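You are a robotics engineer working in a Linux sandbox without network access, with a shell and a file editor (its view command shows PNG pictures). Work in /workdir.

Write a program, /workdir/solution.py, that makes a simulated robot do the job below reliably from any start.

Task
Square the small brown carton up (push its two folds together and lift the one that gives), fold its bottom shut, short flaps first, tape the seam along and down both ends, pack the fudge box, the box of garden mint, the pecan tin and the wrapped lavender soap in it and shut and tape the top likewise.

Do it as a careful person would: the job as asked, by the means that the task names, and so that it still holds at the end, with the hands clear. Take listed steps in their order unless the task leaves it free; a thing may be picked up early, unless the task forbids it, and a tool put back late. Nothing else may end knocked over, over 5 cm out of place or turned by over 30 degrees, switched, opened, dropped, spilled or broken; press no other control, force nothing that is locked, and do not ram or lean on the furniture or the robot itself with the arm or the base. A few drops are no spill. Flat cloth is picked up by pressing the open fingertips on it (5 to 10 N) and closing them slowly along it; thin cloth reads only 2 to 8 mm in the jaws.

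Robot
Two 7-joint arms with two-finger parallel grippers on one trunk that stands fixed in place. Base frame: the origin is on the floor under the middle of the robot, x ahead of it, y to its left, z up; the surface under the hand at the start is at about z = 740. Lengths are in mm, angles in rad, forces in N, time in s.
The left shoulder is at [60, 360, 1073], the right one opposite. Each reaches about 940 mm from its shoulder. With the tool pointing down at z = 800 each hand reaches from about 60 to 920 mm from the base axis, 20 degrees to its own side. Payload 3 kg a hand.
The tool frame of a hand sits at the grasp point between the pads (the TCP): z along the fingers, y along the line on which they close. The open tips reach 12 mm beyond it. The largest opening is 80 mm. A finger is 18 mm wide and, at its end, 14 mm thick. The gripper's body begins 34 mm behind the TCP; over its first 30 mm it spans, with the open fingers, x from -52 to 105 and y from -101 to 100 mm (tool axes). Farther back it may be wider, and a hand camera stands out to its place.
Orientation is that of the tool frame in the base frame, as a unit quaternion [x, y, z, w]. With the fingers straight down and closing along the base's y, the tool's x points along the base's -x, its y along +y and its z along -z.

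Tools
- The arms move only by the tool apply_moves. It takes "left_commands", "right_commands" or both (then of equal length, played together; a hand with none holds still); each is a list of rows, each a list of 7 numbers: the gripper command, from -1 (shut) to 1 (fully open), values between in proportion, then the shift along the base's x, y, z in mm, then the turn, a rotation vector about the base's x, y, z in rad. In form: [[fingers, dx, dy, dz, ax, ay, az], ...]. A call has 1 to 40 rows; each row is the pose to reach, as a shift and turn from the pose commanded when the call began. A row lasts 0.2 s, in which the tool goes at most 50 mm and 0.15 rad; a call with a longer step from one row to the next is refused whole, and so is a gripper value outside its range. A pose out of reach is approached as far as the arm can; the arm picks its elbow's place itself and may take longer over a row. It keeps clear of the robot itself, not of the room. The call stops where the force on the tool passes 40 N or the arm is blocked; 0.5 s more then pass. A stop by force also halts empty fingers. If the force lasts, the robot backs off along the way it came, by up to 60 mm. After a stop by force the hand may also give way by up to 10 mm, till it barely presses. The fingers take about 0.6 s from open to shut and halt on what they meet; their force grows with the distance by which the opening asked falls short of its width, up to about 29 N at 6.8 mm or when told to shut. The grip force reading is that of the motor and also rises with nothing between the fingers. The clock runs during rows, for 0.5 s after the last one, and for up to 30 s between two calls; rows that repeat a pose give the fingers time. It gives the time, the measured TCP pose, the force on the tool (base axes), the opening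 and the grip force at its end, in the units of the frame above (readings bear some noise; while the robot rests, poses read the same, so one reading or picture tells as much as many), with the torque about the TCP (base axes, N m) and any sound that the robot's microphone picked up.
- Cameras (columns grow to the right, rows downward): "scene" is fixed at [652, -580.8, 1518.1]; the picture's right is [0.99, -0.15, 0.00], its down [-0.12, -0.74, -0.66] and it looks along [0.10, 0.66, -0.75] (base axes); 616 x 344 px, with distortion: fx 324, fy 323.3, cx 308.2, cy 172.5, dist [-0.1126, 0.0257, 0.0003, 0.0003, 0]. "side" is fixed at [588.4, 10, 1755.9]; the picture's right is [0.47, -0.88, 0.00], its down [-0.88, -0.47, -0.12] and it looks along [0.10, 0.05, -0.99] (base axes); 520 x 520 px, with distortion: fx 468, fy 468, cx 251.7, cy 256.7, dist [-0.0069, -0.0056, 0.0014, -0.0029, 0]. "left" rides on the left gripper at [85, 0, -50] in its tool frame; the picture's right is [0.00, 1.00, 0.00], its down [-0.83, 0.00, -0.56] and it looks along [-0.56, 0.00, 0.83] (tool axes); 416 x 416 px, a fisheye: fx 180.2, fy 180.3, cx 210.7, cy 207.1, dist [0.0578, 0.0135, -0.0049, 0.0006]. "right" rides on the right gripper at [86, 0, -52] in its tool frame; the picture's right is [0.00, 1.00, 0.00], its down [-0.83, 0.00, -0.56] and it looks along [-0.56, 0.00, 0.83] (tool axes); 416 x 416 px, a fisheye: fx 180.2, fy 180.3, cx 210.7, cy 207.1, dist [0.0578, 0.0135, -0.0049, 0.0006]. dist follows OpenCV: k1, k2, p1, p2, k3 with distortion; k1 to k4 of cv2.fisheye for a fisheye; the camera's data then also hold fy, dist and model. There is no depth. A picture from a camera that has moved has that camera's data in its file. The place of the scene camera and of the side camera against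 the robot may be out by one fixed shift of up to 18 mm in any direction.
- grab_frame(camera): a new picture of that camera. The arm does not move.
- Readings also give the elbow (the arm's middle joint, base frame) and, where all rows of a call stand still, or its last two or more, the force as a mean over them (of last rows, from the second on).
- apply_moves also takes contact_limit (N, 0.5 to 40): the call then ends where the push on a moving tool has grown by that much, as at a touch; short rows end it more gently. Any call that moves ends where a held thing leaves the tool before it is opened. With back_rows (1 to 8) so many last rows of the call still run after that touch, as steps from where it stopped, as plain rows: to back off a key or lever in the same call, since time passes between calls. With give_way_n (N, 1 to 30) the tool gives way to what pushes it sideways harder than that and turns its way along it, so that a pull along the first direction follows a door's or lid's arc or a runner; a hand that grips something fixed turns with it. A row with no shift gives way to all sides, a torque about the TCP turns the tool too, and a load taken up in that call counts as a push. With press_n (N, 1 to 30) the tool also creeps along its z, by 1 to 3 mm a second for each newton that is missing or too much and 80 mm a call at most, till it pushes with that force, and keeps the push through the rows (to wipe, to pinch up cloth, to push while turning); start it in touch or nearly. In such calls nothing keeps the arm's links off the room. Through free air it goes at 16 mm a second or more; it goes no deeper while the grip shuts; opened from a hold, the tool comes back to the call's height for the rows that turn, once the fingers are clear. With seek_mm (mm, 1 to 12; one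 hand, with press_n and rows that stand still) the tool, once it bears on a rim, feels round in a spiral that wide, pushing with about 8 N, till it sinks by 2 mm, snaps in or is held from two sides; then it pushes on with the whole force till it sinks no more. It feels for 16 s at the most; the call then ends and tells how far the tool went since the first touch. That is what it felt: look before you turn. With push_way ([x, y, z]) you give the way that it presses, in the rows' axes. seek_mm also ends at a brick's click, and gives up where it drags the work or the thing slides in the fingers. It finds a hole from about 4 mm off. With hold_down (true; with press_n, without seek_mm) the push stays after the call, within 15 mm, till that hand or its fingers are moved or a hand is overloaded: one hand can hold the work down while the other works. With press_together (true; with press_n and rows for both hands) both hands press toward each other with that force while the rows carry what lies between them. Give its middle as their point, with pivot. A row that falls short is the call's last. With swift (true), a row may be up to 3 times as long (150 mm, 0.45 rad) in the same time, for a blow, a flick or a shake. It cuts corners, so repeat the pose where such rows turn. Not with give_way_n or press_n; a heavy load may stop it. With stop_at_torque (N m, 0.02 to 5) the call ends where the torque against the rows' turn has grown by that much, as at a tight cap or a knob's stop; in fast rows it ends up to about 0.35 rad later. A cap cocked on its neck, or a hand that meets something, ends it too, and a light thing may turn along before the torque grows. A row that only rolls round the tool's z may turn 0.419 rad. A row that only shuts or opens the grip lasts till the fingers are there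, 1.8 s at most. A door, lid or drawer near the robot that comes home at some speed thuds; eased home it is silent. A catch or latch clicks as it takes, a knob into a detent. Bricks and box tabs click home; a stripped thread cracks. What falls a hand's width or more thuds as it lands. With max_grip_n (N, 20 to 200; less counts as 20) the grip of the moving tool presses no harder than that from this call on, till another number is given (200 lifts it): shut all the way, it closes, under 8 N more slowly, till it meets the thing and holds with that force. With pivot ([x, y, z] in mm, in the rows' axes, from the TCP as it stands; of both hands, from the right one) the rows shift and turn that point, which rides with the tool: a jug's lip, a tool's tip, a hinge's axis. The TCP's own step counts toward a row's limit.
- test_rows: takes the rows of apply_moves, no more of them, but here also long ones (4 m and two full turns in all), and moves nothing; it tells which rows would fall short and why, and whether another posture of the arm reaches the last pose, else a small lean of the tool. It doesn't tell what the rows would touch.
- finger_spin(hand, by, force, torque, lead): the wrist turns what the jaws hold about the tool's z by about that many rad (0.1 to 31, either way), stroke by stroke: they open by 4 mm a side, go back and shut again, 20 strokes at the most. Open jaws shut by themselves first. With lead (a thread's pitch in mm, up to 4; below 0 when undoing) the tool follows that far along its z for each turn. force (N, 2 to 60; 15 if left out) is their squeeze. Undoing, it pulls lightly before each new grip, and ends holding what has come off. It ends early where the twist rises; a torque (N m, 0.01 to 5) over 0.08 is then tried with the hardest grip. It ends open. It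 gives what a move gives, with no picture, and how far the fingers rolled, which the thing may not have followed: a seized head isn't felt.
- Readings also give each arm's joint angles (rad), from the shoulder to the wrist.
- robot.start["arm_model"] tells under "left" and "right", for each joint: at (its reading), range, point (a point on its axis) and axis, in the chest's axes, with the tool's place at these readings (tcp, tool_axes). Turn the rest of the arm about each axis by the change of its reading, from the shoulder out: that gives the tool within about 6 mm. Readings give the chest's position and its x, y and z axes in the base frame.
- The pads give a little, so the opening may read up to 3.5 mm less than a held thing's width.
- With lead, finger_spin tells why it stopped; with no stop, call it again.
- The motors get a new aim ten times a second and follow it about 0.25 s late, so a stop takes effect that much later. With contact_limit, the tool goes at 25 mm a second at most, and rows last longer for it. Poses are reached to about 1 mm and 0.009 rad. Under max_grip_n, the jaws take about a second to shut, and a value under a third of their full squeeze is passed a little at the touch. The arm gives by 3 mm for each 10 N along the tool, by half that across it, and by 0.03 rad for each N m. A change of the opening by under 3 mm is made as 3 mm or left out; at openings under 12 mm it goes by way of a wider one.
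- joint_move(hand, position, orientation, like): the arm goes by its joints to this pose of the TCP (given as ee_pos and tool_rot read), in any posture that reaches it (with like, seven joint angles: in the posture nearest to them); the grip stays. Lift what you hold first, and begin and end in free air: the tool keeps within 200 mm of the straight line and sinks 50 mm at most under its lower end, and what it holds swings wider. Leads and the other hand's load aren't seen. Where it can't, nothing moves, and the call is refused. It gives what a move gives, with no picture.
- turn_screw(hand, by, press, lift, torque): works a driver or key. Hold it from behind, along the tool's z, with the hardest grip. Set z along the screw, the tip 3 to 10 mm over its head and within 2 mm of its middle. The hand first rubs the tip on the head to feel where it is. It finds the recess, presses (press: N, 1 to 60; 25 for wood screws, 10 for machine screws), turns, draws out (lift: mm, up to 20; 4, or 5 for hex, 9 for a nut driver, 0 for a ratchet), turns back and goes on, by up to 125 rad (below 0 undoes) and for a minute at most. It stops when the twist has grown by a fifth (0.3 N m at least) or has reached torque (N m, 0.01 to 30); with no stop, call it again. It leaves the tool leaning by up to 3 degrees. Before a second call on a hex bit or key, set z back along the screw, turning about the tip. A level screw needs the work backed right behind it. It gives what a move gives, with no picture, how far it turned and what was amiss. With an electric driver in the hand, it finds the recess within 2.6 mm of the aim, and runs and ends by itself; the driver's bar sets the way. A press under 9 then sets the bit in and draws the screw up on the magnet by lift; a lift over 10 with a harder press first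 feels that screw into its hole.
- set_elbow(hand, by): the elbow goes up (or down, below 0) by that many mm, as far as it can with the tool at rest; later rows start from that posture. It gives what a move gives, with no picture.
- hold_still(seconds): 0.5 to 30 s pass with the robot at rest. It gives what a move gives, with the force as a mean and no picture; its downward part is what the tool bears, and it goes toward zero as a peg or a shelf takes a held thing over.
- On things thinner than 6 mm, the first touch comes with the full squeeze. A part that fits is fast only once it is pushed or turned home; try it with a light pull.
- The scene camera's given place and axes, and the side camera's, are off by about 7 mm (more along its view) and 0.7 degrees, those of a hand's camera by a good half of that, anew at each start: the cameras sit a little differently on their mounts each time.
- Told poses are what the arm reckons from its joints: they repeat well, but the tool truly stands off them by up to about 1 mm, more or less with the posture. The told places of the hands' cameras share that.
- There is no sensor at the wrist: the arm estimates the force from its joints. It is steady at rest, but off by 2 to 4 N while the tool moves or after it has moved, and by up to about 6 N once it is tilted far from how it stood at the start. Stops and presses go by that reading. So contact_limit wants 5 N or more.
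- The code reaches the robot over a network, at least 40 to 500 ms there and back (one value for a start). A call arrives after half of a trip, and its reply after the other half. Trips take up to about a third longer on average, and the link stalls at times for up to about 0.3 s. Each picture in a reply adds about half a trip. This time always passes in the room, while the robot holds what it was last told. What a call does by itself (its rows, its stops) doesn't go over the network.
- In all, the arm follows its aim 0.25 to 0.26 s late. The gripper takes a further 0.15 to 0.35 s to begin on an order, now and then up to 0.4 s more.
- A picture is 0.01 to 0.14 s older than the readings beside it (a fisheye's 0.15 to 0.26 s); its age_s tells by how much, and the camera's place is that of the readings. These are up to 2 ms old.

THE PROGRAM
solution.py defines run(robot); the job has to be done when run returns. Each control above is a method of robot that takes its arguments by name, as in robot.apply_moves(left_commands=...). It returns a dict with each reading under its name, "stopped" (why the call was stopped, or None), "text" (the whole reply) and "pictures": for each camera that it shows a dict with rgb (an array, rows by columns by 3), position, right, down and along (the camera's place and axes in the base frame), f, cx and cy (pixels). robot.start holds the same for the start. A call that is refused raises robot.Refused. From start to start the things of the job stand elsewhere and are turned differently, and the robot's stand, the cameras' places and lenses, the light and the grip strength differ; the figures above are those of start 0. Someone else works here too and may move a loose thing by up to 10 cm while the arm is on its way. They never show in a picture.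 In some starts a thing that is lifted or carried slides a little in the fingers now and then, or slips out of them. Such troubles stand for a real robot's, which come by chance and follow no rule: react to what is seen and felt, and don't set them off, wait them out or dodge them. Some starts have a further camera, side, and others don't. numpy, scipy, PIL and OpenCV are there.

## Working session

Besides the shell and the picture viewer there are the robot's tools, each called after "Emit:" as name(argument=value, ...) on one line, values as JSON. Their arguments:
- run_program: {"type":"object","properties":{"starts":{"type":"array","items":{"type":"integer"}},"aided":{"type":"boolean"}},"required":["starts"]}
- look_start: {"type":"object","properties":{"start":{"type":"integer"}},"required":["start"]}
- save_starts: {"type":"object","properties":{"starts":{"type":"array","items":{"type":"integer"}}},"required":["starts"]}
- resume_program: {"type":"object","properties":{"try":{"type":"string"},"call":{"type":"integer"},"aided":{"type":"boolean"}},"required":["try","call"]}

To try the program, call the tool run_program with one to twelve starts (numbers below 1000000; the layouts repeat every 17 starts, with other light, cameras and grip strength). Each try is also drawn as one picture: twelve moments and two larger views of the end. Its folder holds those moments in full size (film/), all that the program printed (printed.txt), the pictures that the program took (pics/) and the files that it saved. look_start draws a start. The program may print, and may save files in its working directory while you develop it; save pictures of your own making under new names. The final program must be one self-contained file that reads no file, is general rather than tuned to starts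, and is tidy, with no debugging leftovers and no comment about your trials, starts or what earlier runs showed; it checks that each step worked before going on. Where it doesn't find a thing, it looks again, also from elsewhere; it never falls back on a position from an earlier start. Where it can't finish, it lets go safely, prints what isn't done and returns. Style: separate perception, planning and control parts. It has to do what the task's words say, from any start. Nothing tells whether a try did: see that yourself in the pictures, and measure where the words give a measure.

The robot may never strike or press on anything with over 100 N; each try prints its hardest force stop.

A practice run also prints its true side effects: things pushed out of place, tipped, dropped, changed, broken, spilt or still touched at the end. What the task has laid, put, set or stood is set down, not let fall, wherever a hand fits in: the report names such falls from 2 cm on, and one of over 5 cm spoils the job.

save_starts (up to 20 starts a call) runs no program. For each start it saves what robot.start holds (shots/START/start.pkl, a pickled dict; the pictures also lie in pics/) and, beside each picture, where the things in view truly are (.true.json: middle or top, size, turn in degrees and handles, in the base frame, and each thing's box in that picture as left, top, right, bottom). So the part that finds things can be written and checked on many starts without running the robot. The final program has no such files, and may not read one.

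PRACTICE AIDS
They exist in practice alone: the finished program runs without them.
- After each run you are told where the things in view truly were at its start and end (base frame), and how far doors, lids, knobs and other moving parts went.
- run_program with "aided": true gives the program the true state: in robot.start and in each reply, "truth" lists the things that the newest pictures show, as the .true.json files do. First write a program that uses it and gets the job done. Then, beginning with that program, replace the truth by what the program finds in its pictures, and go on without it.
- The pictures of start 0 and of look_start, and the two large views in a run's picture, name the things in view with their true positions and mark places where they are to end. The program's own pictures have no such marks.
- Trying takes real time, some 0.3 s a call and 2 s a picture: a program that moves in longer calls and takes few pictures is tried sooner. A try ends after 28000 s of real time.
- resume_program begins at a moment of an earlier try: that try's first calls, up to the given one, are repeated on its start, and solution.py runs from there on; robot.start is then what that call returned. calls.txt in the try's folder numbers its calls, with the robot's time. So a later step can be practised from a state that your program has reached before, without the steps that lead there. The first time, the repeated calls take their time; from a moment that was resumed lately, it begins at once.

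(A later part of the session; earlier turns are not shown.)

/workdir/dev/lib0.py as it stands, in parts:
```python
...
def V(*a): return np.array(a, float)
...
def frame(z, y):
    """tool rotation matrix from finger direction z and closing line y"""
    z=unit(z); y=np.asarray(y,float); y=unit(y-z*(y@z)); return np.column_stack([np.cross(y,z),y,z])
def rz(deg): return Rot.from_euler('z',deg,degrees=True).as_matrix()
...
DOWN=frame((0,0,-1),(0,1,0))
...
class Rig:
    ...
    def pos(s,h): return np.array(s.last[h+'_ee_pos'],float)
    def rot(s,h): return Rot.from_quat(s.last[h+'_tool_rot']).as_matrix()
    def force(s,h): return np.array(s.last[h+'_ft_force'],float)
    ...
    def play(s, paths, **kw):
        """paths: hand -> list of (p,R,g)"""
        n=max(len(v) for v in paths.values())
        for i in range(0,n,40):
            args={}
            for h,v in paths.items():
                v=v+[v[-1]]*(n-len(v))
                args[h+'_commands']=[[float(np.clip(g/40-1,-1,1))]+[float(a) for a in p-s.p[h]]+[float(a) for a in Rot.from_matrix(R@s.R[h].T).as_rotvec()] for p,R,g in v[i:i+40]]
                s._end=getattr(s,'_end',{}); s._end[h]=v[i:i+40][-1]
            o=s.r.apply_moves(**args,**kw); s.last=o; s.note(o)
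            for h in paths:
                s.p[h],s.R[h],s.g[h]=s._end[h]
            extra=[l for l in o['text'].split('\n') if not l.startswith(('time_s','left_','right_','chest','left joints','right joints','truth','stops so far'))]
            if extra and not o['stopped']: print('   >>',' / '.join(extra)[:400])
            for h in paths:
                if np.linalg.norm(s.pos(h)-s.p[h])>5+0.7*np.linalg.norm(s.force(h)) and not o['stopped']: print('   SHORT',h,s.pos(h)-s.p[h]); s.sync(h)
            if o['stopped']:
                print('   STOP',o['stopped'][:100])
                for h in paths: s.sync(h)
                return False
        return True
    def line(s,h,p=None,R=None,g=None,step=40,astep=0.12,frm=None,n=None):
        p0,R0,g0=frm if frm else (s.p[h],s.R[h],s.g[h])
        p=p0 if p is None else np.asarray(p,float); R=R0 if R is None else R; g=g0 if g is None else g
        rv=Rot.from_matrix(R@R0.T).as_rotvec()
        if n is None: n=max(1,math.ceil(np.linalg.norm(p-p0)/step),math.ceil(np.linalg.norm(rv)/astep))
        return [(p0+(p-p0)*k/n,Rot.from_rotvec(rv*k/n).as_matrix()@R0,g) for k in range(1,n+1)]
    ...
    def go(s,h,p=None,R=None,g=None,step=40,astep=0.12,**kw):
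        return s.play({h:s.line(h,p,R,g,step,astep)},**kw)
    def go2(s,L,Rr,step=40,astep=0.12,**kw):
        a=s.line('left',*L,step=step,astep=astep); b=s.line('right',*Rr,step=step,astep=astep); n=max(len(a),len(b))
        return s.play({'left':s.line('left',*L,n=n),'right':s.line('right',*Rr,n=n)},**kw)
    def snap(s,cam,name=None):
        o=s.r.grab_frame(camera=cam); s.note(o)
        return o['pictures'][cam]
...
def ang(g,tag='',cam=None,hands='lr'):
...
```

View /workdir/v/a.png

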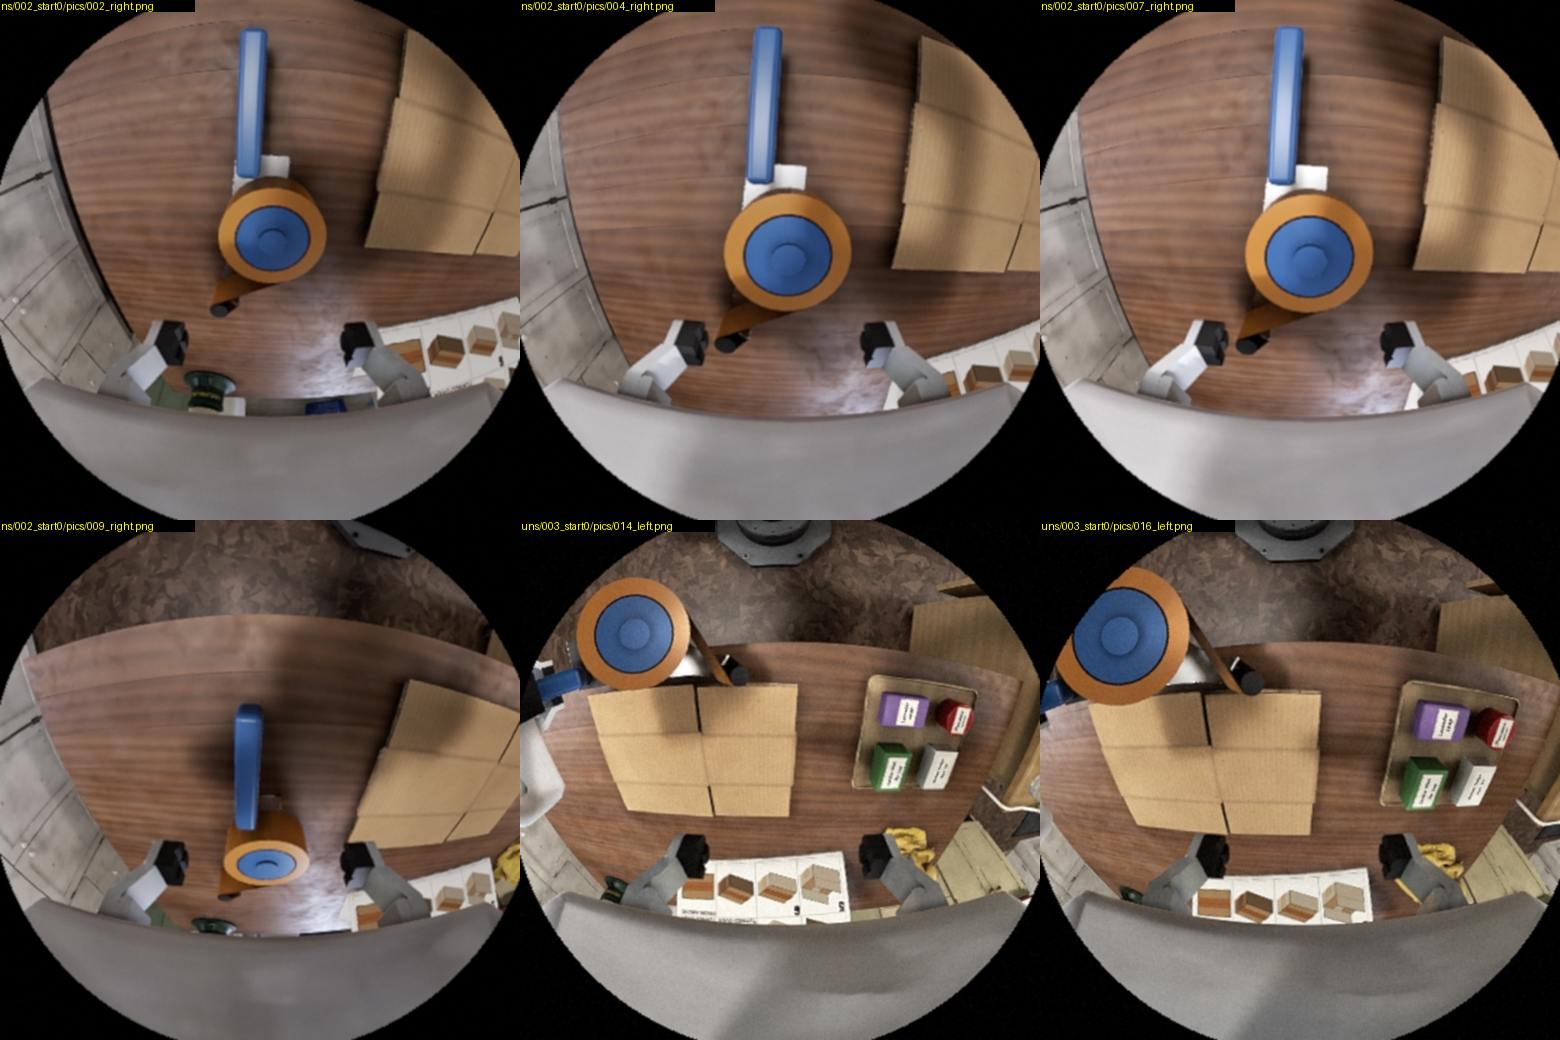

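```bash
cd /workdir; cat > dev/e4.py <<'E'
def run(robot):
    g=Rig(robot); h='right'
    g.go('left',V(560,400,1050))
    def probe(R,z0,tag,xy=(624,-150)):
        g.go(h,V(*xy,z0+45),R,0); g.go(h,V(*xy,z0))
        ok=g.play({h:g.line(h,V(*xy,735),step=4)},contact_limit=5)
        print(tag,'z',round(g.pos(h)[2],1),g.force(h),g.last[h+'_torque'],np.round(Rot.from_matrix(g.rot(h)@R.T).as_rotvec(),2))
        g.go(h,V(*xy,z0+45))
    for s in (1,-1):
        for a in ((0,30,45,60,75,90) if s==1 else (15,30,45)):
            t=math.radians(a); z=V(0,math.sin(t),-math.cos(t)); x=V(0,math.cos(t),math.sin(t))*s
            if s==-1 and a==15: g.go(h,V(624,-150,900),DOWN)
            probe(frame(z,np.cross(z,x)),775+(a*0.65 if s==1 else a*1.6),'x%+d a%d'%(s,a))
    g.go(h,V(624,-150,900),DOWN)
    for a in (20,35,60):
        t=math.radians(a); z=V(0,math.sin(t),-math.cos(t))
        probe(frame(z,(0,1,0.01)),775+a*1.2,'y a%d'%a)
E
cat dev/lib0.py dev/e4.py > solution.py; sed -i "s/print('   STOP',o\['stopped'\]\[:100\])/(None if 'contact_limit' in kw else print('   STOP',o['stopped'][:100]))/" dev/lib0.py; cat dev/lib0.py dev/e4.py > solution.py
```

```text
(no output)
```

Emit:
run_program(starts=[8], aided=true)

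```text
start 8: the program ran to its end; ended at 89 s after 51 calls; force stops 0; side effects: none; picture: runs/014_start8/film.png
truly, at the start (base frame, mm): small brown carton middle [624.0, -102.0, 742.0], turned -88.0 degrees; fudge box middle [643.0, 136.0, 760.0], turned 53.0 degrees; small brown carton inside top [579.0, -103.0, 818.0], turned -88.0 degrees; box of garden mint middle [564.0, 197.0, 764.0], turned 53.0 degrees; pecan tin middle [702.0, 213.0, 763.0], turned 53.0 degrees; wrapped lavender soap middle [626.0, 271.0, 757.0], turned 53.0 degrees; small brown carton front bottom flap middle [535.0, -104.0, 742.0], turned to 0.0 degrees (shut 90.0, open 0.0); small brown carton left bottom flap middle [538.0, -74.0, 748.0], turned to 0.0 degrees (shut 90.0, open 0.0); small brown carton back bottom flap middle [539.0, -254.0, 751.0], turned to 0.0 degrees (shut 90.0, open 0.0); wooden gift tray middle [631.0, 202.0, 745.0], turned 53.0 degrees; small brown carton left wall middle [623.0, -71.0, 748.0], turned to 2.0 degrees (shut 90.0, open 0.0); small brown carton back wall middle [628.0, -251.0, 751.0], turned to 178.0 degrees (shut 90.0, open 0.0); small brown carton right bottom flap middle [543.0, -284.0, 744.0], turned to -0.0 degrees (shut 90.0, open 0.0); small brown carton right wall middle [628.0, -282.0, 744.0], turned to 2.0 degrees (shut 90.0, open 0.0); small brown carton left top flap middle [708.0, -69.0, 748.0], turned to 0.0 degrees (shut 90.0, open 0.0); small brown carton front top flap middle [712.0, -99.0, 742.0], turned to 0.0 degrees (shut 90.0, open 0.0)
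truly, at the end (base frame, mm): small brown carton middle [624.0, -101.0, 742.0], turned -88.0 degrees; fudge box middle [643.0, 136.0, 760.0], turned 53.0 degrees; small brown carton inside top [579.0, -103.0, 819.0], turned -88.0 degrees; box of garden mint middle [564.0, 197.0, 764.0], turned 53.0 degrees; pecan tin middle [702.0, 213.0, 763.0], turned 53.0 degrees; wrapped lavender soap middle [626.0, 271.0, 757.0], turned 53.0 degrees; small brown carton left wall middle [623.0, -71.0, 748.0], turned to 2.0 degrees (shut 90.0, open 0.0); small brown carton back wall middle [628.0, -251.0, 751.0], turned to 178.0 degrees (shut 90.0, open 0.0); small brown carton front bottom flap middle [535.0, -104.0, 742.0], turned to -0.0 degrees (shut 90.0, open 0.0); small brown carton front top flap middle [713.0, -99.0, 742.0], turned to -0.0 degrees (shut 90.0, open 0.0); small brown carton left bottom flap middle [538.0, -74.0, 748.0], turned to 0.0 degrees (shut 90.0, open 0.0); small brown carton left top flap middle [708.0, -69.0, 748.0], turned to 0.0 degrees (shut 90.0, open 0.0); lid middle [650.0, 560.0, 1010.0], turned 90.0 degrees; small brown carton back bottom flap middle [539.0, -254.0, 751.0], turned to 0.0 degrees (shut 90.0, open 0.0); small brown carton back top flap middle [717.0, -249.0, 751.0], turned to 0.0 degrees (shut 90.0, open 0.0); small brown carton right wall middle [629.0, -282.0, 744.0], turned to 2.0 degrees (shut 90.0, open 0.0)
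truly, parts that move: small brown carton front bottom flap turns from 90 (shut) to 0 (open) degrees: 0 at the start, 0 to 0 on the way, -0 at the end; small brown carton left bottom flap turns from 90 (shut) to 0 (open) degrees: 0 at the start, 0 to 0 on the way, 0 at the end; small brown carton back bottom flap turns from 90 (shut) to 0 (open) degrees: 0 at the start, 0 to 0 on the way, 0 at the end; small brown carton left wall turns from 90 (shut) to 0 (open) degrees: 2 at the start, 2 to 2 on the way, 2 at the end; small brown carton back wall turns from 90 (shut) to 0 (open) degrees: 178 at the start, 178 to 178 on the way, 178 at the end; small brown carton right bottom flap turns from 90 (shut) to 0 (open) degrees: -0 at the start, -0 to -0 on the way, 0 at the end; small brown carton right wall turns from 90 (shut) to 0 (open) degrees: 2 at the start, 2 to 2 on the way, 2 at the end; small brown carton left top flap turns from 90 (shut) to 0 (open) degrees: 0 at the start, 0 to 0 on the way, 0 at the end
x+1 a0 z 764.4 [ 0.  -0.7 -0.3] [-0.09, -0.17, -0.02] [-0. -0.  0.]
x+1 a30 z 767.1 [-0.4 -2.1  1.3] [0.24, 0.06, -0.11] [-0.  0.  0.]
x+1 a45 z 767.1 [ 1.8 -2.8  2.7] [0.17, 0.22, 0.23] [ 0.  0. -0.]
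x+1 a60 z 774.3 [ 1.8 -2.3  2.3] [0.13, 0.09, -0.02] [-0. -0. -0.]
x+1 a75 z 790.5 [ 1.7 -1.   4.3] [-0.11, 0.33, -0.03] [-0.  0.  0.]
x+1 a90 z 803.9 [ 1.  -1.2  2.9] [0.01, 0.23, -0.14] [ 0. -0. -0.]
x-1 a15 z 766.2 [ 0.5 -0.6  0.9] [0.07, -0.03, -0.02] [-0. -0. -0.]
x-1 a30 z 767.1 [ 1.9 -1.2  2.8] [-0.14, 0.23, 0.14] [-0.  0.  0.]
x-1 a45 z 783.3 [ 2.2 -2.3  0.3] [0.17, 0.08, 0.02] [ 0. -0. -0.]
y a20 z 768.2 [0.5 0.1 1.6] [0.12, -0.05, 0.1] [ 0. -0.  0.]
y a35 z 776.6 [ 1.1 -1.8  1.8] [0.01, 0.15, -0.13] [0. 0. 0.]
y a60 z 816.0 [ 1.4 -2.1  4.2] [-0.22, 0.37, 0.0] [-0.  0. -0.]
```

```bash
cd /workdir; cat >> dev/lib0.py <<'E'
def sq_frames(g):
    c=g.truth['small brown carton inside']; yaw=c['yaw']
    u=rz(yaw)@V(1,0,0); v=rz(yaw)@V(0,1,0)
    return V(c['top'][0],c['top'][1],740)+45*v,u,v
def square(g,O,u,v,top=140):
    def P(a,z): return O+a*u+z*Z
    def left(a,h,al):
        t=math.radians(al); z=-Z*math.cos(t)+u*math.sin(t); x=u*math.cos(t)+Z*math.sin(t)
        R=frame(z,np.cross(z,x)); low=P(a,h)
        # a: u of the leading corner of the fingertip, h: height of its lowest corner
        return low-9*x-12*z+Z*18*math.sin(t),R,0
    def right(a,h,be=8):
        t=math.radians(be); z=-Z*math.cos(t)-u*math.sin(t); R=frame(z,-u)
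        return P(a,h)+40*R[:,1]-12*z,R,80
    def st(th,k,al,dz=0):
        t=math.radians(th); ul=-105+60*(1-math.cos(t))*(th<=80)+(50 if th>80 else 0)
        hh=1.5+18*math.sin(math.radians(al))
        cu=ul+210+150*math.cos(t)+3.5*math.sin(t); cz=3.5+150*math.sin(t)+3.5
        off=0 if th<=90 else 11/math.tan(math.pi-t)
        return left(ul+k*(th<=80)-3.5*math.sin(t)+(hh/math.tan(t) if al>0 else 0),1.5,al),right(cu-k+off,max(3.4,cz-11.1+dz))
    g.go2(left(-125,120,0),right(275,120)); g.go2(left(-115,1.5,0),right(265,3.4),step=20)
    g.go2(*st(2,14,0),step=3); ang(g,2)
    for th,k,al,dz in [(6,14,0,1),(12,12,0,2),(20,8,0,3),(30,5,20,3),(40,4,40,3),(55,3,52,3),(70,3,52,2),(80,3,52,-3)]:
        g.go2(*st(th,k,al,dz),step=6); ang(g,th,'side' if th in(20,80) else None)
    g.go('left',g.p['left']-u*110+Z*100,step=20); ang(g,'alone')
    for th in range(90,top+1,10):
        g.go('right',*st(th,1,0,-3)[1],step=6); ang(g,th,hands='r')
    return st
E
cat > dev/e5.py <<'E'
def run(robot):
    g=Rig(robot); O,u,v=sq_frames(g)
    st=square(g,O,u,v,140); g.snap('scene')
    for th in (125,110,95,80,65):
        g.go('right',*st(th,-6,0,10)[1],step=6); ang(g,'b%d'%th,hands='r')
    g.go('right',g.p['right']+u*30+Z*100,step=10); ang(g,'end','side',hands=''); g.snap('scene')
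    robot.hold_still(seconds=10); ang(g,'10s','side',hands='')
E
cat dev/lib0.py dev/e5.py > solution.py
```

```text
(no output)
```

Emit:
run_program(starts=[8], aided=true)

```text
start 8: the program ran to its end; ended at 57 s after 31 calls; force stops 1, the hardest at 43 N; side effects: none; picture: runs/015_start8/film.png
truly, at the start (base frame, mm): small brown carton middle [624.0, -102.0, 742.0], turned -88.0 degrees; fudge box middle [643.0, 136.0, 760.0], turned 53.0 degrees; small brown carton inside top [579.0, -103.0, 818.0], turned -88.0 degrees; box of garden mint middle [564.0, 197.0, 764.0], turned 53.0 degrees; pecan tin middle [702.0, 213.0, 763.0], turned 53.0 degrees; wrapped lavender soap middle [626.0, 271.0, 757.0], turned 53.0 degrees; small brown carton front bottom flap middle [535.0, -104.0, 742.0], turned to 0.0 degrees (shut 90.0, open 0.0); small brown carton left bottom flap middle [538.0, -74.0, 748.0], turned to 0.0 degrees (shut 90.0, open 0.0); small brown carton back bottom flap middle [539.0, -254.0, 751.0], turned to 0.0 degrees (shut 90.0, open 0.0); wooden gift tray middle [631.0, 202.0, 745.0], turned 53.0 degrees; small brown carton left wall middle [623.0, -71.0, 748.0], turned to 2.0 degrees (shut 90.0, open 0.0); small brown carton back wall middle [628.0, -251.0, 751.0], turned to 178.0 degrees (shut 90.0, open 0.0); small brown carton right bottom flap middle [543.0, -284.0, 744.0], turned to -0.0 degrees (shut 90.0, open 0.0); small brown carton right wall middle [628.0, -282.0, 744.0], turned to 2.0 degrees (shut 90.0, open 0.0); small brown carton left top flap middle [708.0, -69.0, 748.0], turned to 0.0 degrees (shut 90.0, open 0.0); small brown carton front top flap middle [712.0, -99.0, 742.0],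 turned to 0.0 degrees (shut 90.0, open 0.0)
truly, at the end (base frame, mm): small brown carton middle [623.0, -94.0, 742.0], turned -88.0 degrees; fudge box middle [643.0, 136.0, 760.0], turned 53.0 degrees; small brown carton inside top [579.0, -95.0, 818.0], turned -88.0 degrees; box of garden mint middle [564.0, 197.0, 764.0], turned 53.0 degrees; pecan tin middle [702.0, 213.0, 763.0], turned 53.0 degrees; wrapped lavender soap middle [626.0, 271.0, 757.0], turned 53.0 degrees; small brown carton left wall middle [622.0, -57.0, 776.0], turned to 24.1 degrees (shut 90.0, open 0.0); wooden gift tray middle [631.0, 202.0, 745.0], turned 53.0 degrees; small brown carton left bottom flap middle [537.0, -59.0, 776.0], turned to 0.1 degrees (shut 90.0, open 0.0); small brown carton left top flap middle [707.0, -54.0, 776.0], turned to 0.1 degrees (shut 90.0, open 0.0); small brown carton back wall middle [628.0, -231.0, 807.0], turned to 155.9 degrees (shut 90.0, open 0.0); small brown carton front bottom flap middle [535.0, -97.0, 742.0], turned to 1.0 degrees (shut 90.0, open 0.0); small brown carton front top flap middle [712.0, -91.0, 742.0], turned to 0.0 degrees (shut 90.0, open 0.0); small brown carton back top flap middle [717.0, -228.0, 807.0], turned to -0.0 degrees (shut 90.0, open 0.0); small brown carton back bottom flap middle [539.0, -234.0, 807.0], turned to 0.0 degrees (shut 90.0, open 0.0); small brown carton right wall middle [629.0, -268.0, 773.0], turned to 24.1 degrees (shut 90.0, open 0.0)
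truly, parts that move: small brown carton front bottom flap turns from 90 (shut) to 0 (open) degrees: 0 at the start, 0 to 1 on the way, 1 at the end; small brown carton left bottom flap turns from 90 (shut) to 0 (open) degrees: 0 at the start, 0 to 0.1 on the way, 0.1 at the end; small brown carton back bottom flap turns from 90 (shut) to 0 (open) degrees: 0 at the start, 0 to 0 on the way, 0 at the end; small brown carton left wall turns from 90 (shut) to 0 (open) degrees: 2 at the start, 2 to 83.2 on the way, 24.1 at the end; small brown carton back wall turns from 90 (shut) to 0 (open) degrees: 178 at the start, 96.8 to 178 on the way, 155.9 at the end; small brown carton right bottom flap turns from 90 (shut) to 0 (open) degrees: -0 at the start, -0 to -0 on the way, -0 at the end; small brown carton right wall turns from 90 (shut) to 0 (open) degrees: 2 at the start, 2 to 83.2 on the way, 24.1 at the end; small brown carton left top flap turns from 90 (shut) to 0 (open) degrees: 0 at the start, 0 to 0.1 on the way, 0.1 at the end
-27,0] w80
[6] W 2.0,2,178 B 0,0,0,0 T 0,0,?,0 in [581, -101, 821] -89 t2  |l [622,11,754] F[-3,28,7] w0 |r [632,-318,770] F[2,-28,0] w80
[12] W 2.0,2,178 B 0,0,0,0 T 0,0,?,0 in [581, -97, 826] -89 t4  |l [622,12,754] F[-2,26,6] w0 |r [632,-317,788] F[1,-23,0] w80
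[20] W 2.0,2,178 B 0,0,0,0 T 0,0,?,0 in [580, -92, 832] -89 t8  |l [622,12,754] F[1,21,5] w0 |r [632,-315,809] F[0,-17,1] w80
[30] W 2.0,2,178 B 0,0,0,0 T 0,0,?,0 in [581, -93, 841] -89 t11  |l [624,8,754] F[-2,31,0] w0 |r [633,-317,834] F[1,-30,6] w80
   STOP stopped in row 4 (left hand): the force on the tool passed its limit at 43 N (the readings are from 
[40] W 41.9,42,138 B 0,0,?,0 T 0,0,0,0 in [579, -125, 824] -88 t1  |l [623,-2,755] F[0,2,-1] w10 |r [633,-304,857] F[0,-4,0] w80
[55] W 60.5,61,120 B 0,0,?,0 T 0,0,0,0 in [581, -138, 824] -88 t3  |l [622,-13,754] F[-1,10,-2] w0 |r [632,-283,884] F[0,-9,9] w80
[70] W 74.8,75,105 B 0,0,?,0 T 0,0,0,0 in [581, -149, 824] -88 t3  |l [622,-24,754] F[-2,4,-1] w0 |r [631,-260,900] F[1,-5,7] w80
[80] W 83.2,83,97 B 0,0,?,0 T 0,0,0,0 in [581, -155, 824] -88 t3  |l [622,-29,755] F[-1,7,-2] w0 |r [631,-245,904] F[1,-5,11] w80
[alone] W 24.1,24,156 B 0,0,?,0 T 0,0,?,0 in [579, -95, 818] -88 t0  |l [617,76,856] F[0,-2,0] w0 |r [629,-244,898] F[0,-1,0] w80
[90] W 24.1,24,156 B 0,0,?,0 T 0,0,?,0 in [579, -95, 818] -88 t0  |r [628,-219,900] F[-1,-1,0] w80
[100] W 24.1,24,156 B 0,0,?,0 T 0,0,?,0 in [579, -95, 818] -88 t0  |r [628,-196,898] F[0,-2,0] w80
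[110] W 24.1,24,156 B 0,0,?,0 T 0,0,?,0 in [579, -95, 818] -88 t0  |r [627,-172,891] F[0,-2,0] w80
[120] W 24.1,24,156 B 0,?,1,0 T 0,?,0,0 in [579, -95, 818] -88 t0  |r [626,-150,880] F[1,-1,1] w80
[130] W 24.1,24,156 B 0,?,1,0 T 0,?,0,0 in [579, -95, 818] -88 t0  |r [625,-132,865] F[0,-1,0] w80
[140] W 24.1,24,156 B 0,?,1,0 T 0,?,0,0 in [579, -95, 818] -88 t0  |r [625,-117,846] F[0,0,1] w80
[b125] W 24.1,24,156 B 0,?,1,0 T 0,?,0,0 in [579, -95, 818] -88 t0  |r [626,-148,885] F[1,-2,0] w80
[b110] W 24.1,24,156 B 0,0,?,0 T 0,0,?,0 in [579, -95, 818] -88 t0  |r [627,-179,904] F[1,0,-2] w80
[b95] W 24.1,24,156 B 0,0,?,0 T 0,0,?,0 in [579, -95, 818] -88 t0  |r [628,-215,912] F[1,0,-2] w80
[b80] W 24.1,24,156 B 0,0,?,0 T 0,0,?,0 in [579, -95, 818] -88 t0  |r [629,-253,911] F[1,0,0] w80
[b65] W 24.1,24,156 B 0,0,?,0 T 0,0,?,0 in [579, -95, 818] -88 t0  |r [630,-274,899] F[0,0,-1] w80
[end] W 24.1,24,156 B 0,?,1,0 T 0,?,0,0 in [579, -95, 818] -88 t0 
[10s] W 24.1,24,156 B 0,?,1,0 T 0,?,0,0 in [579, -95, 818] -88 t0
```

```bash
cd /workdir; for r in 004 005 006 007; do echo == $r; grep -E '^\[' runs/${r}_start8/printed.txt | cut -c1-170 | head -9; done; head -3 runs/015_start8/printed.txt
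```

```text
== 004
[-0.  1.  0.] [ 0. -1.  0.]
== 005
[touch] W 2,2,178 B 0,0,0,? T 0,0,?,0 in [579, -102, 819] -89 t0  |l [620,13,754] F[0,2,0] w0 |r [633,-364,753] F[0,-2,-2] w0
[0] W 2,2,178 B 0,0,0,? T 0,0,?,0 in [579, -101, 818] -89 t0  |l [620,14,754] F[-1,4,1] w0 |r [633,-364,754] F[0,-4,-1] w0
[1] W 2,2,178 B 0,0,0,? T 0,0,?,0 in [579, -100, 818] -89 t0  |l [621,14,754] F[-1,6,1] w0 |r [634,-363,754] F[0,-6,-2] w0
[2] W 2,2,178 B 0,0,0,? T 0,0,?,0 in [579, -100, 818] -89 t0  |l [621,15,754] F[-2,8,2] w0 |r [633,-362,754] F[0,-9,-1] w0
[3] W 2,2,178 B 0,0,0,? T 0,0,?,0 in [580, -98, 818] -89 t0  |l [621,16,754] F[-2,10,3] w0 |r [633,-361,754] F[0,-11,-1] w0
[3] W 2,2,178 B 0,0,0,? T 0,0,?,0 in [580, -98, 820] -89 t1  |l [621,16,754] F[-1,10,3] w0 |r [632,-361,760] F[2,-8,-2] w0
[6] W 2,2,178 B 0,0,0,? T 0,0,?,0 in [580, -96, 822] -89 t2  |l [621,16,754] F[-1,9,2] w0 |r [633,-361,767] F[0,-7,-2] w0
[10] W 2,2,178 B 0,0,0,? T 0,0,?,0 in [580, -93, 825] -89 t4  |l [621,16,754] F[-2,10,2] w0 |r [633,-360,778] F[0,-9,0] w0
[15] W 2,2,178 B 0,0,0,? T 0,0,?,0 in [579, -90, 829] -89 t6  |l [621,17,754] F[-2,11,3] w0 |r [633,-358,791] F[1,-12,0] w0
== 006
[2] W 2.0,2,178 B 0,0,0,? T 0,0,?,0 in [579, -103, 819] -89 t0  |l [620,12,754] F[0,6,2] w0 |r [634,-366,753] F[0,-4,-2] w0
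[5] W 2.0,2,178 B 0,0,0,? T 0,0,?,0 in [579, -103, 818] -89 t0  |l [620,12,754] F[0,11,3] w0 |r [633,-365,753] F[0,-10,-1] w0
[8] W 2.0,2,178 B 0,0,0,? T 0,0,?,0 in [580, -103, 819] -89 t0  |l [622,12,754] F[-2,18,4] w0 |r [634,-365,753] F[0,-17,-1] w0
[10] W 2.0,2,178 B 0,0,0,? T 0,0,?,0 in [580, -103, 818] -89 t0  |l [622,12,754] F[-2,22,6] w0 |r [633,-365,753] F[0,-21,-2] w0
[12] W 2.0,2,178 B 0,0,?,? T 0,0,0,0 in [578, -103, 819] -88 t0  |l [623,12,754] F[1,4,2] w10 |r [633,-366,754] F[-1,-2,-1] w0
[rel] W 2.0,2,178 B 0,0,0,? T 0,0,?,0 in [581, -103, 818] -89 t0  |l [619,17,753] F[0,1,1] w0 |r [634,-370,753] F[-1,-1,-1] w0
[2] W 2.0,2,178 B 0,0,?,? T 0,0,0,0 in [581, -103, 819] -89 t0  |l [625,14,754] F[0,5,2] w0 |r [631,-368,759] F[0,-5,0] w0
[5] W 2.2,2,178 B 0,0,?,? T 0,0,0,0 in [580, -103, 818] -89 t0  |l [625,13,754] F[0,11,4] w0 |r [631,-368,759] F[1,-11,0] w0
[8] W 2.2,2,178 B 0,0,?,? T 0,0,0,0 in [580, -103, 818] -89 t0  |l [625,13,753] F[0,15,4] w0 |r [631,-368,759] F[1,-16,0] w0
== 007
[end] W 2.0,2,178 B 0,0,?,? T 0,0,0,0 in [579, -101, 818] -87 t0  |l [618,20,754] F[0,3,0] w0 |r [640,-367,759] F[-1,0,0] w0
[2] W 2.0,2,178 B 0,0,0,0 T 0,0,?,0 in [581, -103, 819] -89 t0  |l [622,11,754] F[-3,28,7] w0 |r [632,-318,761] F[1,-27,0] w80
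[6] W 2.0,2,178 B 0,0,0,0 T 0,0,?,0 in [581, -101, 821] -89 t2  |l [622,11,754] F[-3,28,7] w0 |r [632,-318,770] F[2,-28,0] w80
[12] W 2.0,2,178 B 0,0,0,0 T 0,0,?,0 in [581, -97, 826] -89 t4  |l [622,12,754] F[-2,26,6] w0 |r [632,-317,788] F[1,-23,0] w80
```

```bash
cd /workdir; for r in 006 007 008 009; do echo == $r; cat runs/${r}_start8/printed.txt | sed 's/ B .* in / /' | cut -c1-150 | head -24| tail -n +$([ $r = 006 ] && echo 10 || echo 1); done | head -60
```

```text
== 006
   >> stops so far: 1, the hardest at 42 N
[rel] W 2.0,2,178 [581, -103, 818] -89 t0  |l [619,17,753] F[0,1,1] w0 |r [634,-370,753] F[-1,-1,-1] w0
--- 10 4 10 8.7
   >> stops so far: 1, the hardest at 42 N
   >> stops so far: 1, the hardest at 42 N
   >> stops so far: 1, the hardest at 42 N
[2] W 2.0,2,178 [581, -103, 819] -89 t0  |l [625,14,754] F[0,5,2] w0 |r [631,-368,759] F[0,-5,0] w0
   >> stops so far: 1, the hardest at 42 N
[5] W 2.2,2,178 [580, -103, 818] -89 t0  |l [625,13,754] F[0,11,4] w0 |r [631,-368,759] F[1,-11,0] w0
   >> stops so far: 1, the hardest at 42 N
[8] W 2.2,2,178 [580, -103, 818] -89 t0  |l [625,13,753] F[0,15,4] w0 |r [631,-368,759] F[1,-16,0] w0
   >> stops so far: 1, the hardest at 42 N
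   SHORT left [ 2.5  8.8 -0.7]
   SHORT right [ 1.  -9.4  0.7]
[10] W 2.4,2,178 [581, -103, 818] -89 t0  |l [627,12,754] F[-1,20,5] w0 |r [632,-368,760] F[1,-19,0] w0
== 007
8 3 15 5.5 [(2.0, 744.0, 10, 4, 0), (2.0, 744.0, 19, 3, 0), (2.0, 744.0, 26, 4, 0)]
8 3 15 7 [(2.0, 744.0, 10, 1, 0), (2.0, 744.0, 19, 3, 1), (2.2, 745.0, 26, 5, 0)]
8 3 15 8.5 [(2.1, 744.0, 10, 2, 0), (2.2, 745.0, 20, 2, 0), (2.5, 745.0, 28, 4, 0)]
8 3 15 10 [(2.0, 744.0, 10, 2, -1), (2.7, 745.0, 20, 4, 0), (3.2, 746.0, 25, 4, 0)]
8 4.5 15 7 [(2.0, 744.0, 9, 3, -1), (2.0, 744.0, 20, 3, 0), (2.0, 744.0, 26, 4, 0)]
8 4.5 15 10 [(2.0, 744.0, 12, 2, -1), (2.0, 744.0, 20, 2, 0), (2.0, 744.0, 26, 5, 0)]
5 2 15 7 [(2.0, 744.0, 10, 4, 0), (2.0, 744.0, 19, 6, 0), (2.3, 745.0, 26, 8, 0)]
0 1 15 7 [(2.0, 744.0, 10, 3, 0), (2.0, 744.0, 18, 2, 0), (2.3, 745.0, 26, 3, -1)]
0 1 0 1 [(2.0, 744.0, 13, 4, -1), (2.0, 744.0, 21, 5, -1), (2.3, 745.0, 30, 5, -1)]
0 1 0 7 [(2.0, 744.0, 11, 4, 2), (2.0, 744.0, 21, 3, 1), (2.0, 744.0, 29, 5, 1)]
[end] W 2.0,2,178 [579, -101, 818] -87 t0  |l [618,20,754] F[0,3,0] w0 |r [640,-367,759] F[-1,0,0] w0
== 008
8 3 15 10 8 [(2.0, 751.0, 2, 1, -1), (2.0, 748.0, 2, 0, -1), (2.0, 748.0, 2, 0, 0)]
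[] W 2.0,2,178 [579, -113, 821] -88 t1  |l [620,19,754] F[0,1,1] w0 |r [633,-373,759] F[1,0,0] w0
0 1.5 0 1.5 14 [(3.7, 750.0, 29, 8, -1), (5.9, 753.0, 29, 8, 0), (11.1, 760.0, 29, 8, 2)]
[] W 2.0,2,178 [580, -113, 818] -88 t0  |l [620,7,754] F[1,2,2] w0 |r [633,-380,754] F[1,0,-1] w0
0 1.5 15 9 12 [(4.2, 751.0, 23, 6, 0), (6.7, 754.0, 23, 7, 1), (10.7, 760.0, 23, 6, 2)]
[] W 2.0,2,178 [581, -113, 818] -88 t0  |l [621,7,754] F[-1,2,1] w0 |r [635,-383,758] F[2,0,0] w0
8 3 15 10 13 [(4.8, 752.0, 23, 5, 0), (7.2, 755.0, 23, 6, 1), (11.2, 760.0, 23, 6, 3)]
[] W 2.0,2,178 [580, -113, 818] -88 t0  |l [622,9,753] F[0,1,0] w0 |r [635,-383,759] F[1,0,0] w0
[end] W 2.0,2,178 [580, -113, 818] -88 t0  |l [622,9,753] F[0,1,0] w0 |r [635,-383,759] F[1,0,0] w0
== 009
[2] W 2.1,2,178 [580, -103, 818] -89 t0  |l [622,12,754] F[-3,28,7] w0 |r [632,-365,754] F[1,-30,0] w0
[6] W 6.2,6,174 [580, -103, 818] -89 t0  |l [622,12,754] F[-3,29,8] w0 |r [632,-365,765] F[1,-27,0] w0
[12] W 13.1,13,167 [582, -105, 819] -88 t0  |l [623,10,754] F[-2,25,6] w0 |r [633,-364,780] F[1,-21,1] w0
[20] W 21.3,21,159 [582, -110, 818] -88 t0  |l [622,6,753] F[0,16,4] w0 |r [633,-363,800] F[0,-13,0] w0
[30] W 32.0,32,148 [581, -120, 819] -88 t0  |l [622,-4,753] F[1,8,3] w0 |r [633,-361,823] F[1,-6,1] w0
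[40] W 45.6,46,134 [583, -139, 822] -88 t2  |l [623,-17,755] F[-1,9,3] w0 |r [633,-360,846] F[0,-8,2] w0
[55] W 66.9,67,113 [583, -175, 828] -88 t5  |l [622,-48,763] F[-1,1,-1] w0 |r [633,-353,871] F[1,-3,-1] w0
[70] W 84.5,85,96 [584, -206, 840] -88 t9  |l [623,-76,778] F[-1,-2,-2] w0 |r [633,-346,890] F[0,-2,0] w0
[80] W 90.4,90,90 [584, -218, 842] -88 t8  |l [623,-88,778] F[1,-1,-1] w0 |r [632,-342,896] F[0,-2,-1] w0
[90] W 97.6,98,82 [585, -231, 843] -88 t8  |l [624,-101,777] F[-2,-1,-2] w0 |r [632,-336,899] F[0,-2,-1] w0
[sq] W 97.6,98,82 [585, -231, 843] -88 t8  |l [624,-101,777] F[-2,-1,-2] w0 |r [632,-336,899] F[0,-2,-1] w0
[90] W 97.0,97,83 [585, -231, 843] -88 t8  |l [624,-101,777] F[-2,-1,-2] w0 |r [632,-337,899] F[0,-2,-1] w0
[back 10] W 84.6,85,95 [585, -230, 843] -88 t7  |r [633,-368,896] F[-1,-1,-1] w0
[back 25] W 68.9,69,111 [585, -230, 843] -88 t7  |r [634,-405,884] F[-1,-1,0] w0
[back 45] W 39.5,40,141 [585, -233, 836] -88 t10  |r [636,-447,854] F[0,0,-1] w0
[end] W 38.9,39,141 [585, -233, 836] -88 t10  |l [624,-101,777] F[-2,-2,-1] w0 |r [636,-447,854] F[0,0,-1] w0
```

```bash
cd /workdir; cat > dev/e6.py <<'E'
def run(robot):
    g=Rig(robot); O,u,v=sq_frames(g)
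    def P(a,z): return O+a*u+z*Z
    def shut(side,a,h,al):
        i=-side*u; t=math.radians(al); z=-Z*math.cos(t)+i*math.sin(t); x=i*math.cos(t)+Z*math.sin(t)
        return P(a,h)-9*x-12*z,frame(z,np.cross(z,x)),0
    g.go2(shut(-1,-125,120,8),shut(1,275,120,8)); g.snap('side'); g.go2(shut(-1,-120,12,8),shut(1,270,12,8),step=20)
    for h,s,a in (('left',-1,-120),('right',1,270)):
        g.go(h,*shut(s,a,-3,8),step=1,contact_limit=5); print(h,'table: corner height',g.pos(h)[2]-shut(s,a,0,8)[0][2]+0,g.force(h)); g.go(h,*shut(s,a,12,8))
    for aL,hL,aR,hR in [(0,1.5,0,1.5),(8,3,15,9),(8,4,15,9),(8,5,15,9),(8,6.5,15,9),(8,4,15,7.5),(8,4,15,10.5),(8,4,15,6),(4,2.5,4,9),(4,2.5,0,10.5)]:
        O=sq_frames(g)[0]; out=[]
        g.go2(shut(-1,-112,hL,aL),shut(1,262,hR,aR),step=10)
        for k in (6,8,10,12,14,16):
            g.go2(shut(-1,-105+k,hL,aL),shut(1,255-k,hR,aR),step=3)
            g.go('right',*shut(1,255-k,hR+5,aR))
            th=g.truth['small brown carton left wall']['now']; out.append('%.0f:%.1f'%(abs(g.force('right')@u),th))
            if th>3: break
            g.go('right',*shut(1,255-k,hR,aR))
        zz=(g.pos('left')[2]-g.p['left'][2],g.pos('right')[2]-g.p['right'][2])
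        g.go('right',*shut(1,255-k,hR,aR))
        g.go2(shut(-1,-112,hL,aL),shut(1,262,hR,aR),step=5)
        print((aL,hL,aR,hR),*out,'dz %.1f %.1f'%zz,'rest',g.truth['small brown carton left wall']['now'])
E
sed -i "s/if extra and not o\['stopped'\]: print/if extra and not o['stopped'] and 0: print/" dev/lib0.py; cat dev/lib0.py dev/e6.py > solution.py
```

```text
(no output)
```

Emit:
run_program(starts=[8], aided=true)

```text
start 8: the program crashed; ended at 186 s after 192 calls; force stops 0; side effects: cp gun on the floor; cp carton back is still touched; picture: runs/016_start8/film.png
truly, at the start (base frame, mm): small brown carton middle [624.0, -102.0, 742.0], turned -88.0 degrees; fudge box middle [643.0, 136.0, 760.0], turned 53.0 degrees; small brown carton inside top [579.0, -103.0, 818.0], turned -88.0 degrees; box of garden mint middle [564.0, 197.0, 764.0], turned 53.0 degrees; pecan tin middle [702.0, 213.0, 763.0], turned 53.0 degrees; wrapped lavender soap middle [626.0, 271.0, 757.0], turned 53.0 degrees; small brown carton front bottom flap middle [535.0, -104.0, 742.0], turned to 0.0 degrees (shut 90.0, open 0.0); small brown carton left bottom flap middle [538.0, -74.0, 748.0], turned to 0.0 degrees (shut 90.0, open 0.0); small brown carton back bottom flap middle [539.0, -254.0, 751.0], turned to 0.0 degrees (shut 90.0, open 0.0); wooden gift tray middle [631.0, 202.0, 745.0], turned 53.0 degrees; small brown carton left wall middle [623.0, -71.0, 748.0], turned to 2.0 degrees (shut 90.0, open 0.0); small brown carton back wall middle [628.0, -251.0, 751.0], turned to 178.0 degrees (shut 90.0, open 0.0); small brown carton right bottom flap middle [543.0, -284.0, 744.0], turned to -0.0 degrees (shut 90.0, open 0.0); small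 brown carton right wall middle [628.0, -282.0, 744.0], turned to 2.0 degrees (shut 90.0, open 0.0); small brown carton left top flap middle [708.0, -69.0, 748.0], turned to 0.0 degrees (shut 90.0, open 0.0); small brown carton front top flap middle [712.0, -99.0, 742.0], turned to 0.0 degrees (shut 90.0, open 0.0)
truly, at the end (base frame, mm): small brown carton middle [546.0, -505.0, 745.0], turned -81.0 degrees; fudge box middle [643.0, 136.0, 760.0], turned 53.0 degrees; box of garden mint middle [564.0, 197.0, 764.0], turned 53.0 degrees; pecan tin middle [702.0, 213.0, 763.0], turned 53.0 degrees; wrapped lavender soap middle [626.0, 271.0, 757.0], turned 53.0 degrees; small brown carton back wall middle [570.0, -653.0, 749.0], turned to 178.0 degrees (shut 90.0, open 0.0); small brown carton back bottom flap middle [482.0, -667.0, 749.0], turned to 0.0 degrees (shut 90.0, open 0.0); small brown carton back top flap middle [657.0, -639.0, 749.0], turned to 0.0 degrees (shut 90.0, open 0.0); small brown carton left top flap middle [625.0, -462.0, 753.0], turned to 0.0 degrees (shut 90.0, open 0.0); small brown carton left wall middle [541.0, -475.0, 753.0], turned to 2.0 degrees (shut 90.0, open 0.0); small brown carton front top flap middle [633.0, -491.0, 745.0], turned to -0.0 degrees (shut 90.0, open 0.0); small brown carton front bottom flap middle [458.0, -519.0, 745.0], turned to -0.0 degrees (shut 90.0, open 0.0); small brown carton left bottom flap middle [457.0, -489.0, 753.0], turned to 0.0 degrees (shut 90.0, open 0.0); carton leaflet middle [985.0, -99.0, 873.0], turned -76.0 degrees
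truly, parts that move: small brown carton front bottom flap turns from 90 (shut) to 0 (open) degrees: 0 at the start, 0 to 0 on the way, -0 at the end; small brown carton left bottom flap turns from 90 (shut) to 0 (open) degrees: 0 at the start, 0 to 0 on the way, 0 at the end; small brown carton back bottom flap turns from 90 (shut) to 0 (open) degrees: 0 at the start, 0 to 0 on the way, 0 at the end; small brown carton left wall turns from 90 (shut) to 0 (open) degrees: 2 at the start, 2 to 3.5 on the way, 2 at the end; small brown carton back wall turns from 90 (shut) to 0 (open) degrees: 178 at the start, 176.5 to 178 on the way, 178 at the end; small brown carton right bottom flap turns from 90 (shut) to 0 (open) degrees: -0 at the start, -0 to 0.1 on the way, 0.1 at the end; small brown carton right wall turns from 90 (shut) to 0 (open) degrees: 2 at the start, 2 to 3.5 on the way, 2 at the end; small brown carton left top flap turns from 90 (shut) to 0 (open) degrees: 0 at the start, 0 to 0 on the way, 0 at the end
left table: corner height 2.7693410837417787 [0.4 1.  2.2]
right table: corner height 2.3693410837418014 [ 0.5 -0.4  0. ]
(0, 1.5, 0, 1.5) 12:2.0 17:2.0 21:2.0 24:3.5 dz -0.1 -0.1 rest 2.0
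(8, 3, 15, 9) 0:2.0 1:2.0 1:2.0 0:2.0 1:2.0 1:2.0 dz -0.0 3.1 rest 2.0
(8, 4, 15, 9) 0:2.0 0:2.0 1:2.0 1:2.0 1:2.0 0:2.0 dz -0.2 3.2 rest 2.0
(8, 5, 15, 9) 1:2.0 1:2.0 1:2.0 1:2.0 1:2.0 1:2.0 dz -0.1 3.5 rest 2.0
(8, 6.5, 15, 9) 0:2.0 1:2.0 0:2.0 1:2.0 2:2.0 2:2.0 dz -0.6 3.7 rest 2.0
(8, 4, 15, 7.5) 2:2.0 2:2.0 3:2.0 1:2.0 2:2.0 2:2.0 dz -0.5 5.0 rest 2.0
(8, 4, 15, 10.5) 0:2.0 2:2.0 0:2.0 0:2.0 1:2.0 1:2.0 dz 0.2 2.3 rest 2.0
   SHORT left [ 8.7 35.8 -0.4]
   SHORT right [ 9.1 26.9  6.7]
   SHORT left [ 7.7 47.   0.5]
   SHORT right [ 9.5 13.4  6.6]
   SHORT left [ 4.9 46.6  0.8]
   SHORT left [ 4.7 47.4  1.4]
   SHORT left [ 2.9 46.1  1.6]
   SHORT left [ 1.6 46.6  1.9]
   SHORT left [ 0.8 47.5  1.2]
   SHORT left [-0.1 23.1  2.4]
(8, 4, 15, 6) 3:2.0 2:2.0 2:2.0 2:2.0 1:2.0 0:2.0 dz 0.0 6.4 rest 2.0
   SHORT left [19.1 74.9  3. ]
   SHORT right [18.1 52.3  1.4]
   SHORT left [17.  85.6  3.4]
   SHORT right [17.2 36.1  1.3]
   SHORT left [15.3 86.2  2.9]
   SHORT left [13.9 86.9  3.3]
   SHORT left [12.5 87.6  3.8]
   SHORT left [11.2 88.3  3.7]
   SHORT left [ 9.3 88.1  4. ]
   SHORT left [ 9.7 65.   4.4]
(4, 2.5, 4, 9) 3:2.0 5:2.0 5:2.0 5:2.0 5:2.0 5:2.0 dz 0.1 0.1 rest 2.0
   SHORT left [ 28.9 112.2   4.7]
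   SHORT right [17.6 55.4 -1.9]
   SHORT left [ 25.5 115.2   4.1]
   SHORT right [16.3 37.1 -2. ]
Traceback (most recent call last):
  File "solution.py", line 158, in run
    g.go2(shut(-1,-105+k,hL,aL),shut(1,255-k,hR,aR),step=3)
    ~~~~~^^^^^^^^^^^^^^^^^^^^^^^^^^^^^^^^^^^^^^^^^^^^^^^^^^
  File "solution.py", line 67, in go2
    return s.play({'left':s.line('left',*L,n=n),'right':s.line('right',*Rr,n=n)},**kw)
           ~~~~~~^^^^^^^^^^^^^^^^^^^^^^^^^^^^^^^^^^^^^^^^^^^^^^^^^^^^^^^^^^^^^^^^^^^^^
  File "solution.py", line 39, in play
    o=s.r.apply_moves(**args,**kw); s.last=o; s.note(o)
Refused: row 1 steps farther than a row can; nothing moved
```

```bash
cd /workdir; cat > dev/e6.py <<'E'
def run(robot):
    g=Rig(robot); O,u,v=sq_frames(g)
    def P(a,z): return O+a*u+z*Z
    def shut(side,a,h,al):
        i=-side*u; t=math.radians(al); z=-Z*math.cos(t)+i*math.sin(t); x=i*math.cos(t)+Z*math.sin(t)
        return P(a,h)-9*x-12*z,frame(z,np.cross(z,x)),0
    g.go2(shut(-1,-125,120,8),shut(1,275,120,8)); g.snap('side'); g.go2(shut(-1,-120,12,8),shut(1,270,12,8),step=20)
    for aL,hL,aR,hR in [(0,1.5,0,1.5),(8,3.5,0,1.5),(8,3.5,-4,1.5),(8,3.5,3,2),(3,2,0,1.5),(-4,1.5,0,1.5),(0,1.5,-4,1.5),(0,1.5,3,2),(12,5,0,1.5),(0,3,0,3),(0,1.5,0,1.5)]:
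        out=[]
        g.go2(shut(-1,-116,hL,aL),shut(1,266,hR,aR),step=10)
        for k in (4,6,8,10,12,14,16):
            g.go2(shut(-1,-105+k,hL,aL),shut(1,255-k,hR,aR),step=3)
            g.go('right',*shut(1,255-k,hR+5,aR))
            th=g.truth['small brown carton left wall']['now']; f=abs(g.force('right')@u); out.append('%.0f:%.1f'%(f,th))
            if th>3 or (k>=8 and f<5): break
            g.go('right',*shut(1,255-k,hR,aR))
        g.go('right',*shut(1,255-k,hR,aR))
        g.go2(shut(-1,-116,hL,aL),shut(1,266,hR,aR),step=5)
        print((aL,hL,aR,hR),*out,'rest',g.truth['small brown carton left wall']['now'],(sq_frames(g)[0]-O)[:2])
        if abs((sq_frames(g)[0]-O)@u)>9: break
E
cat dev/lib0.py dev/e6.py > solution.py
```

```text
(no output)
```

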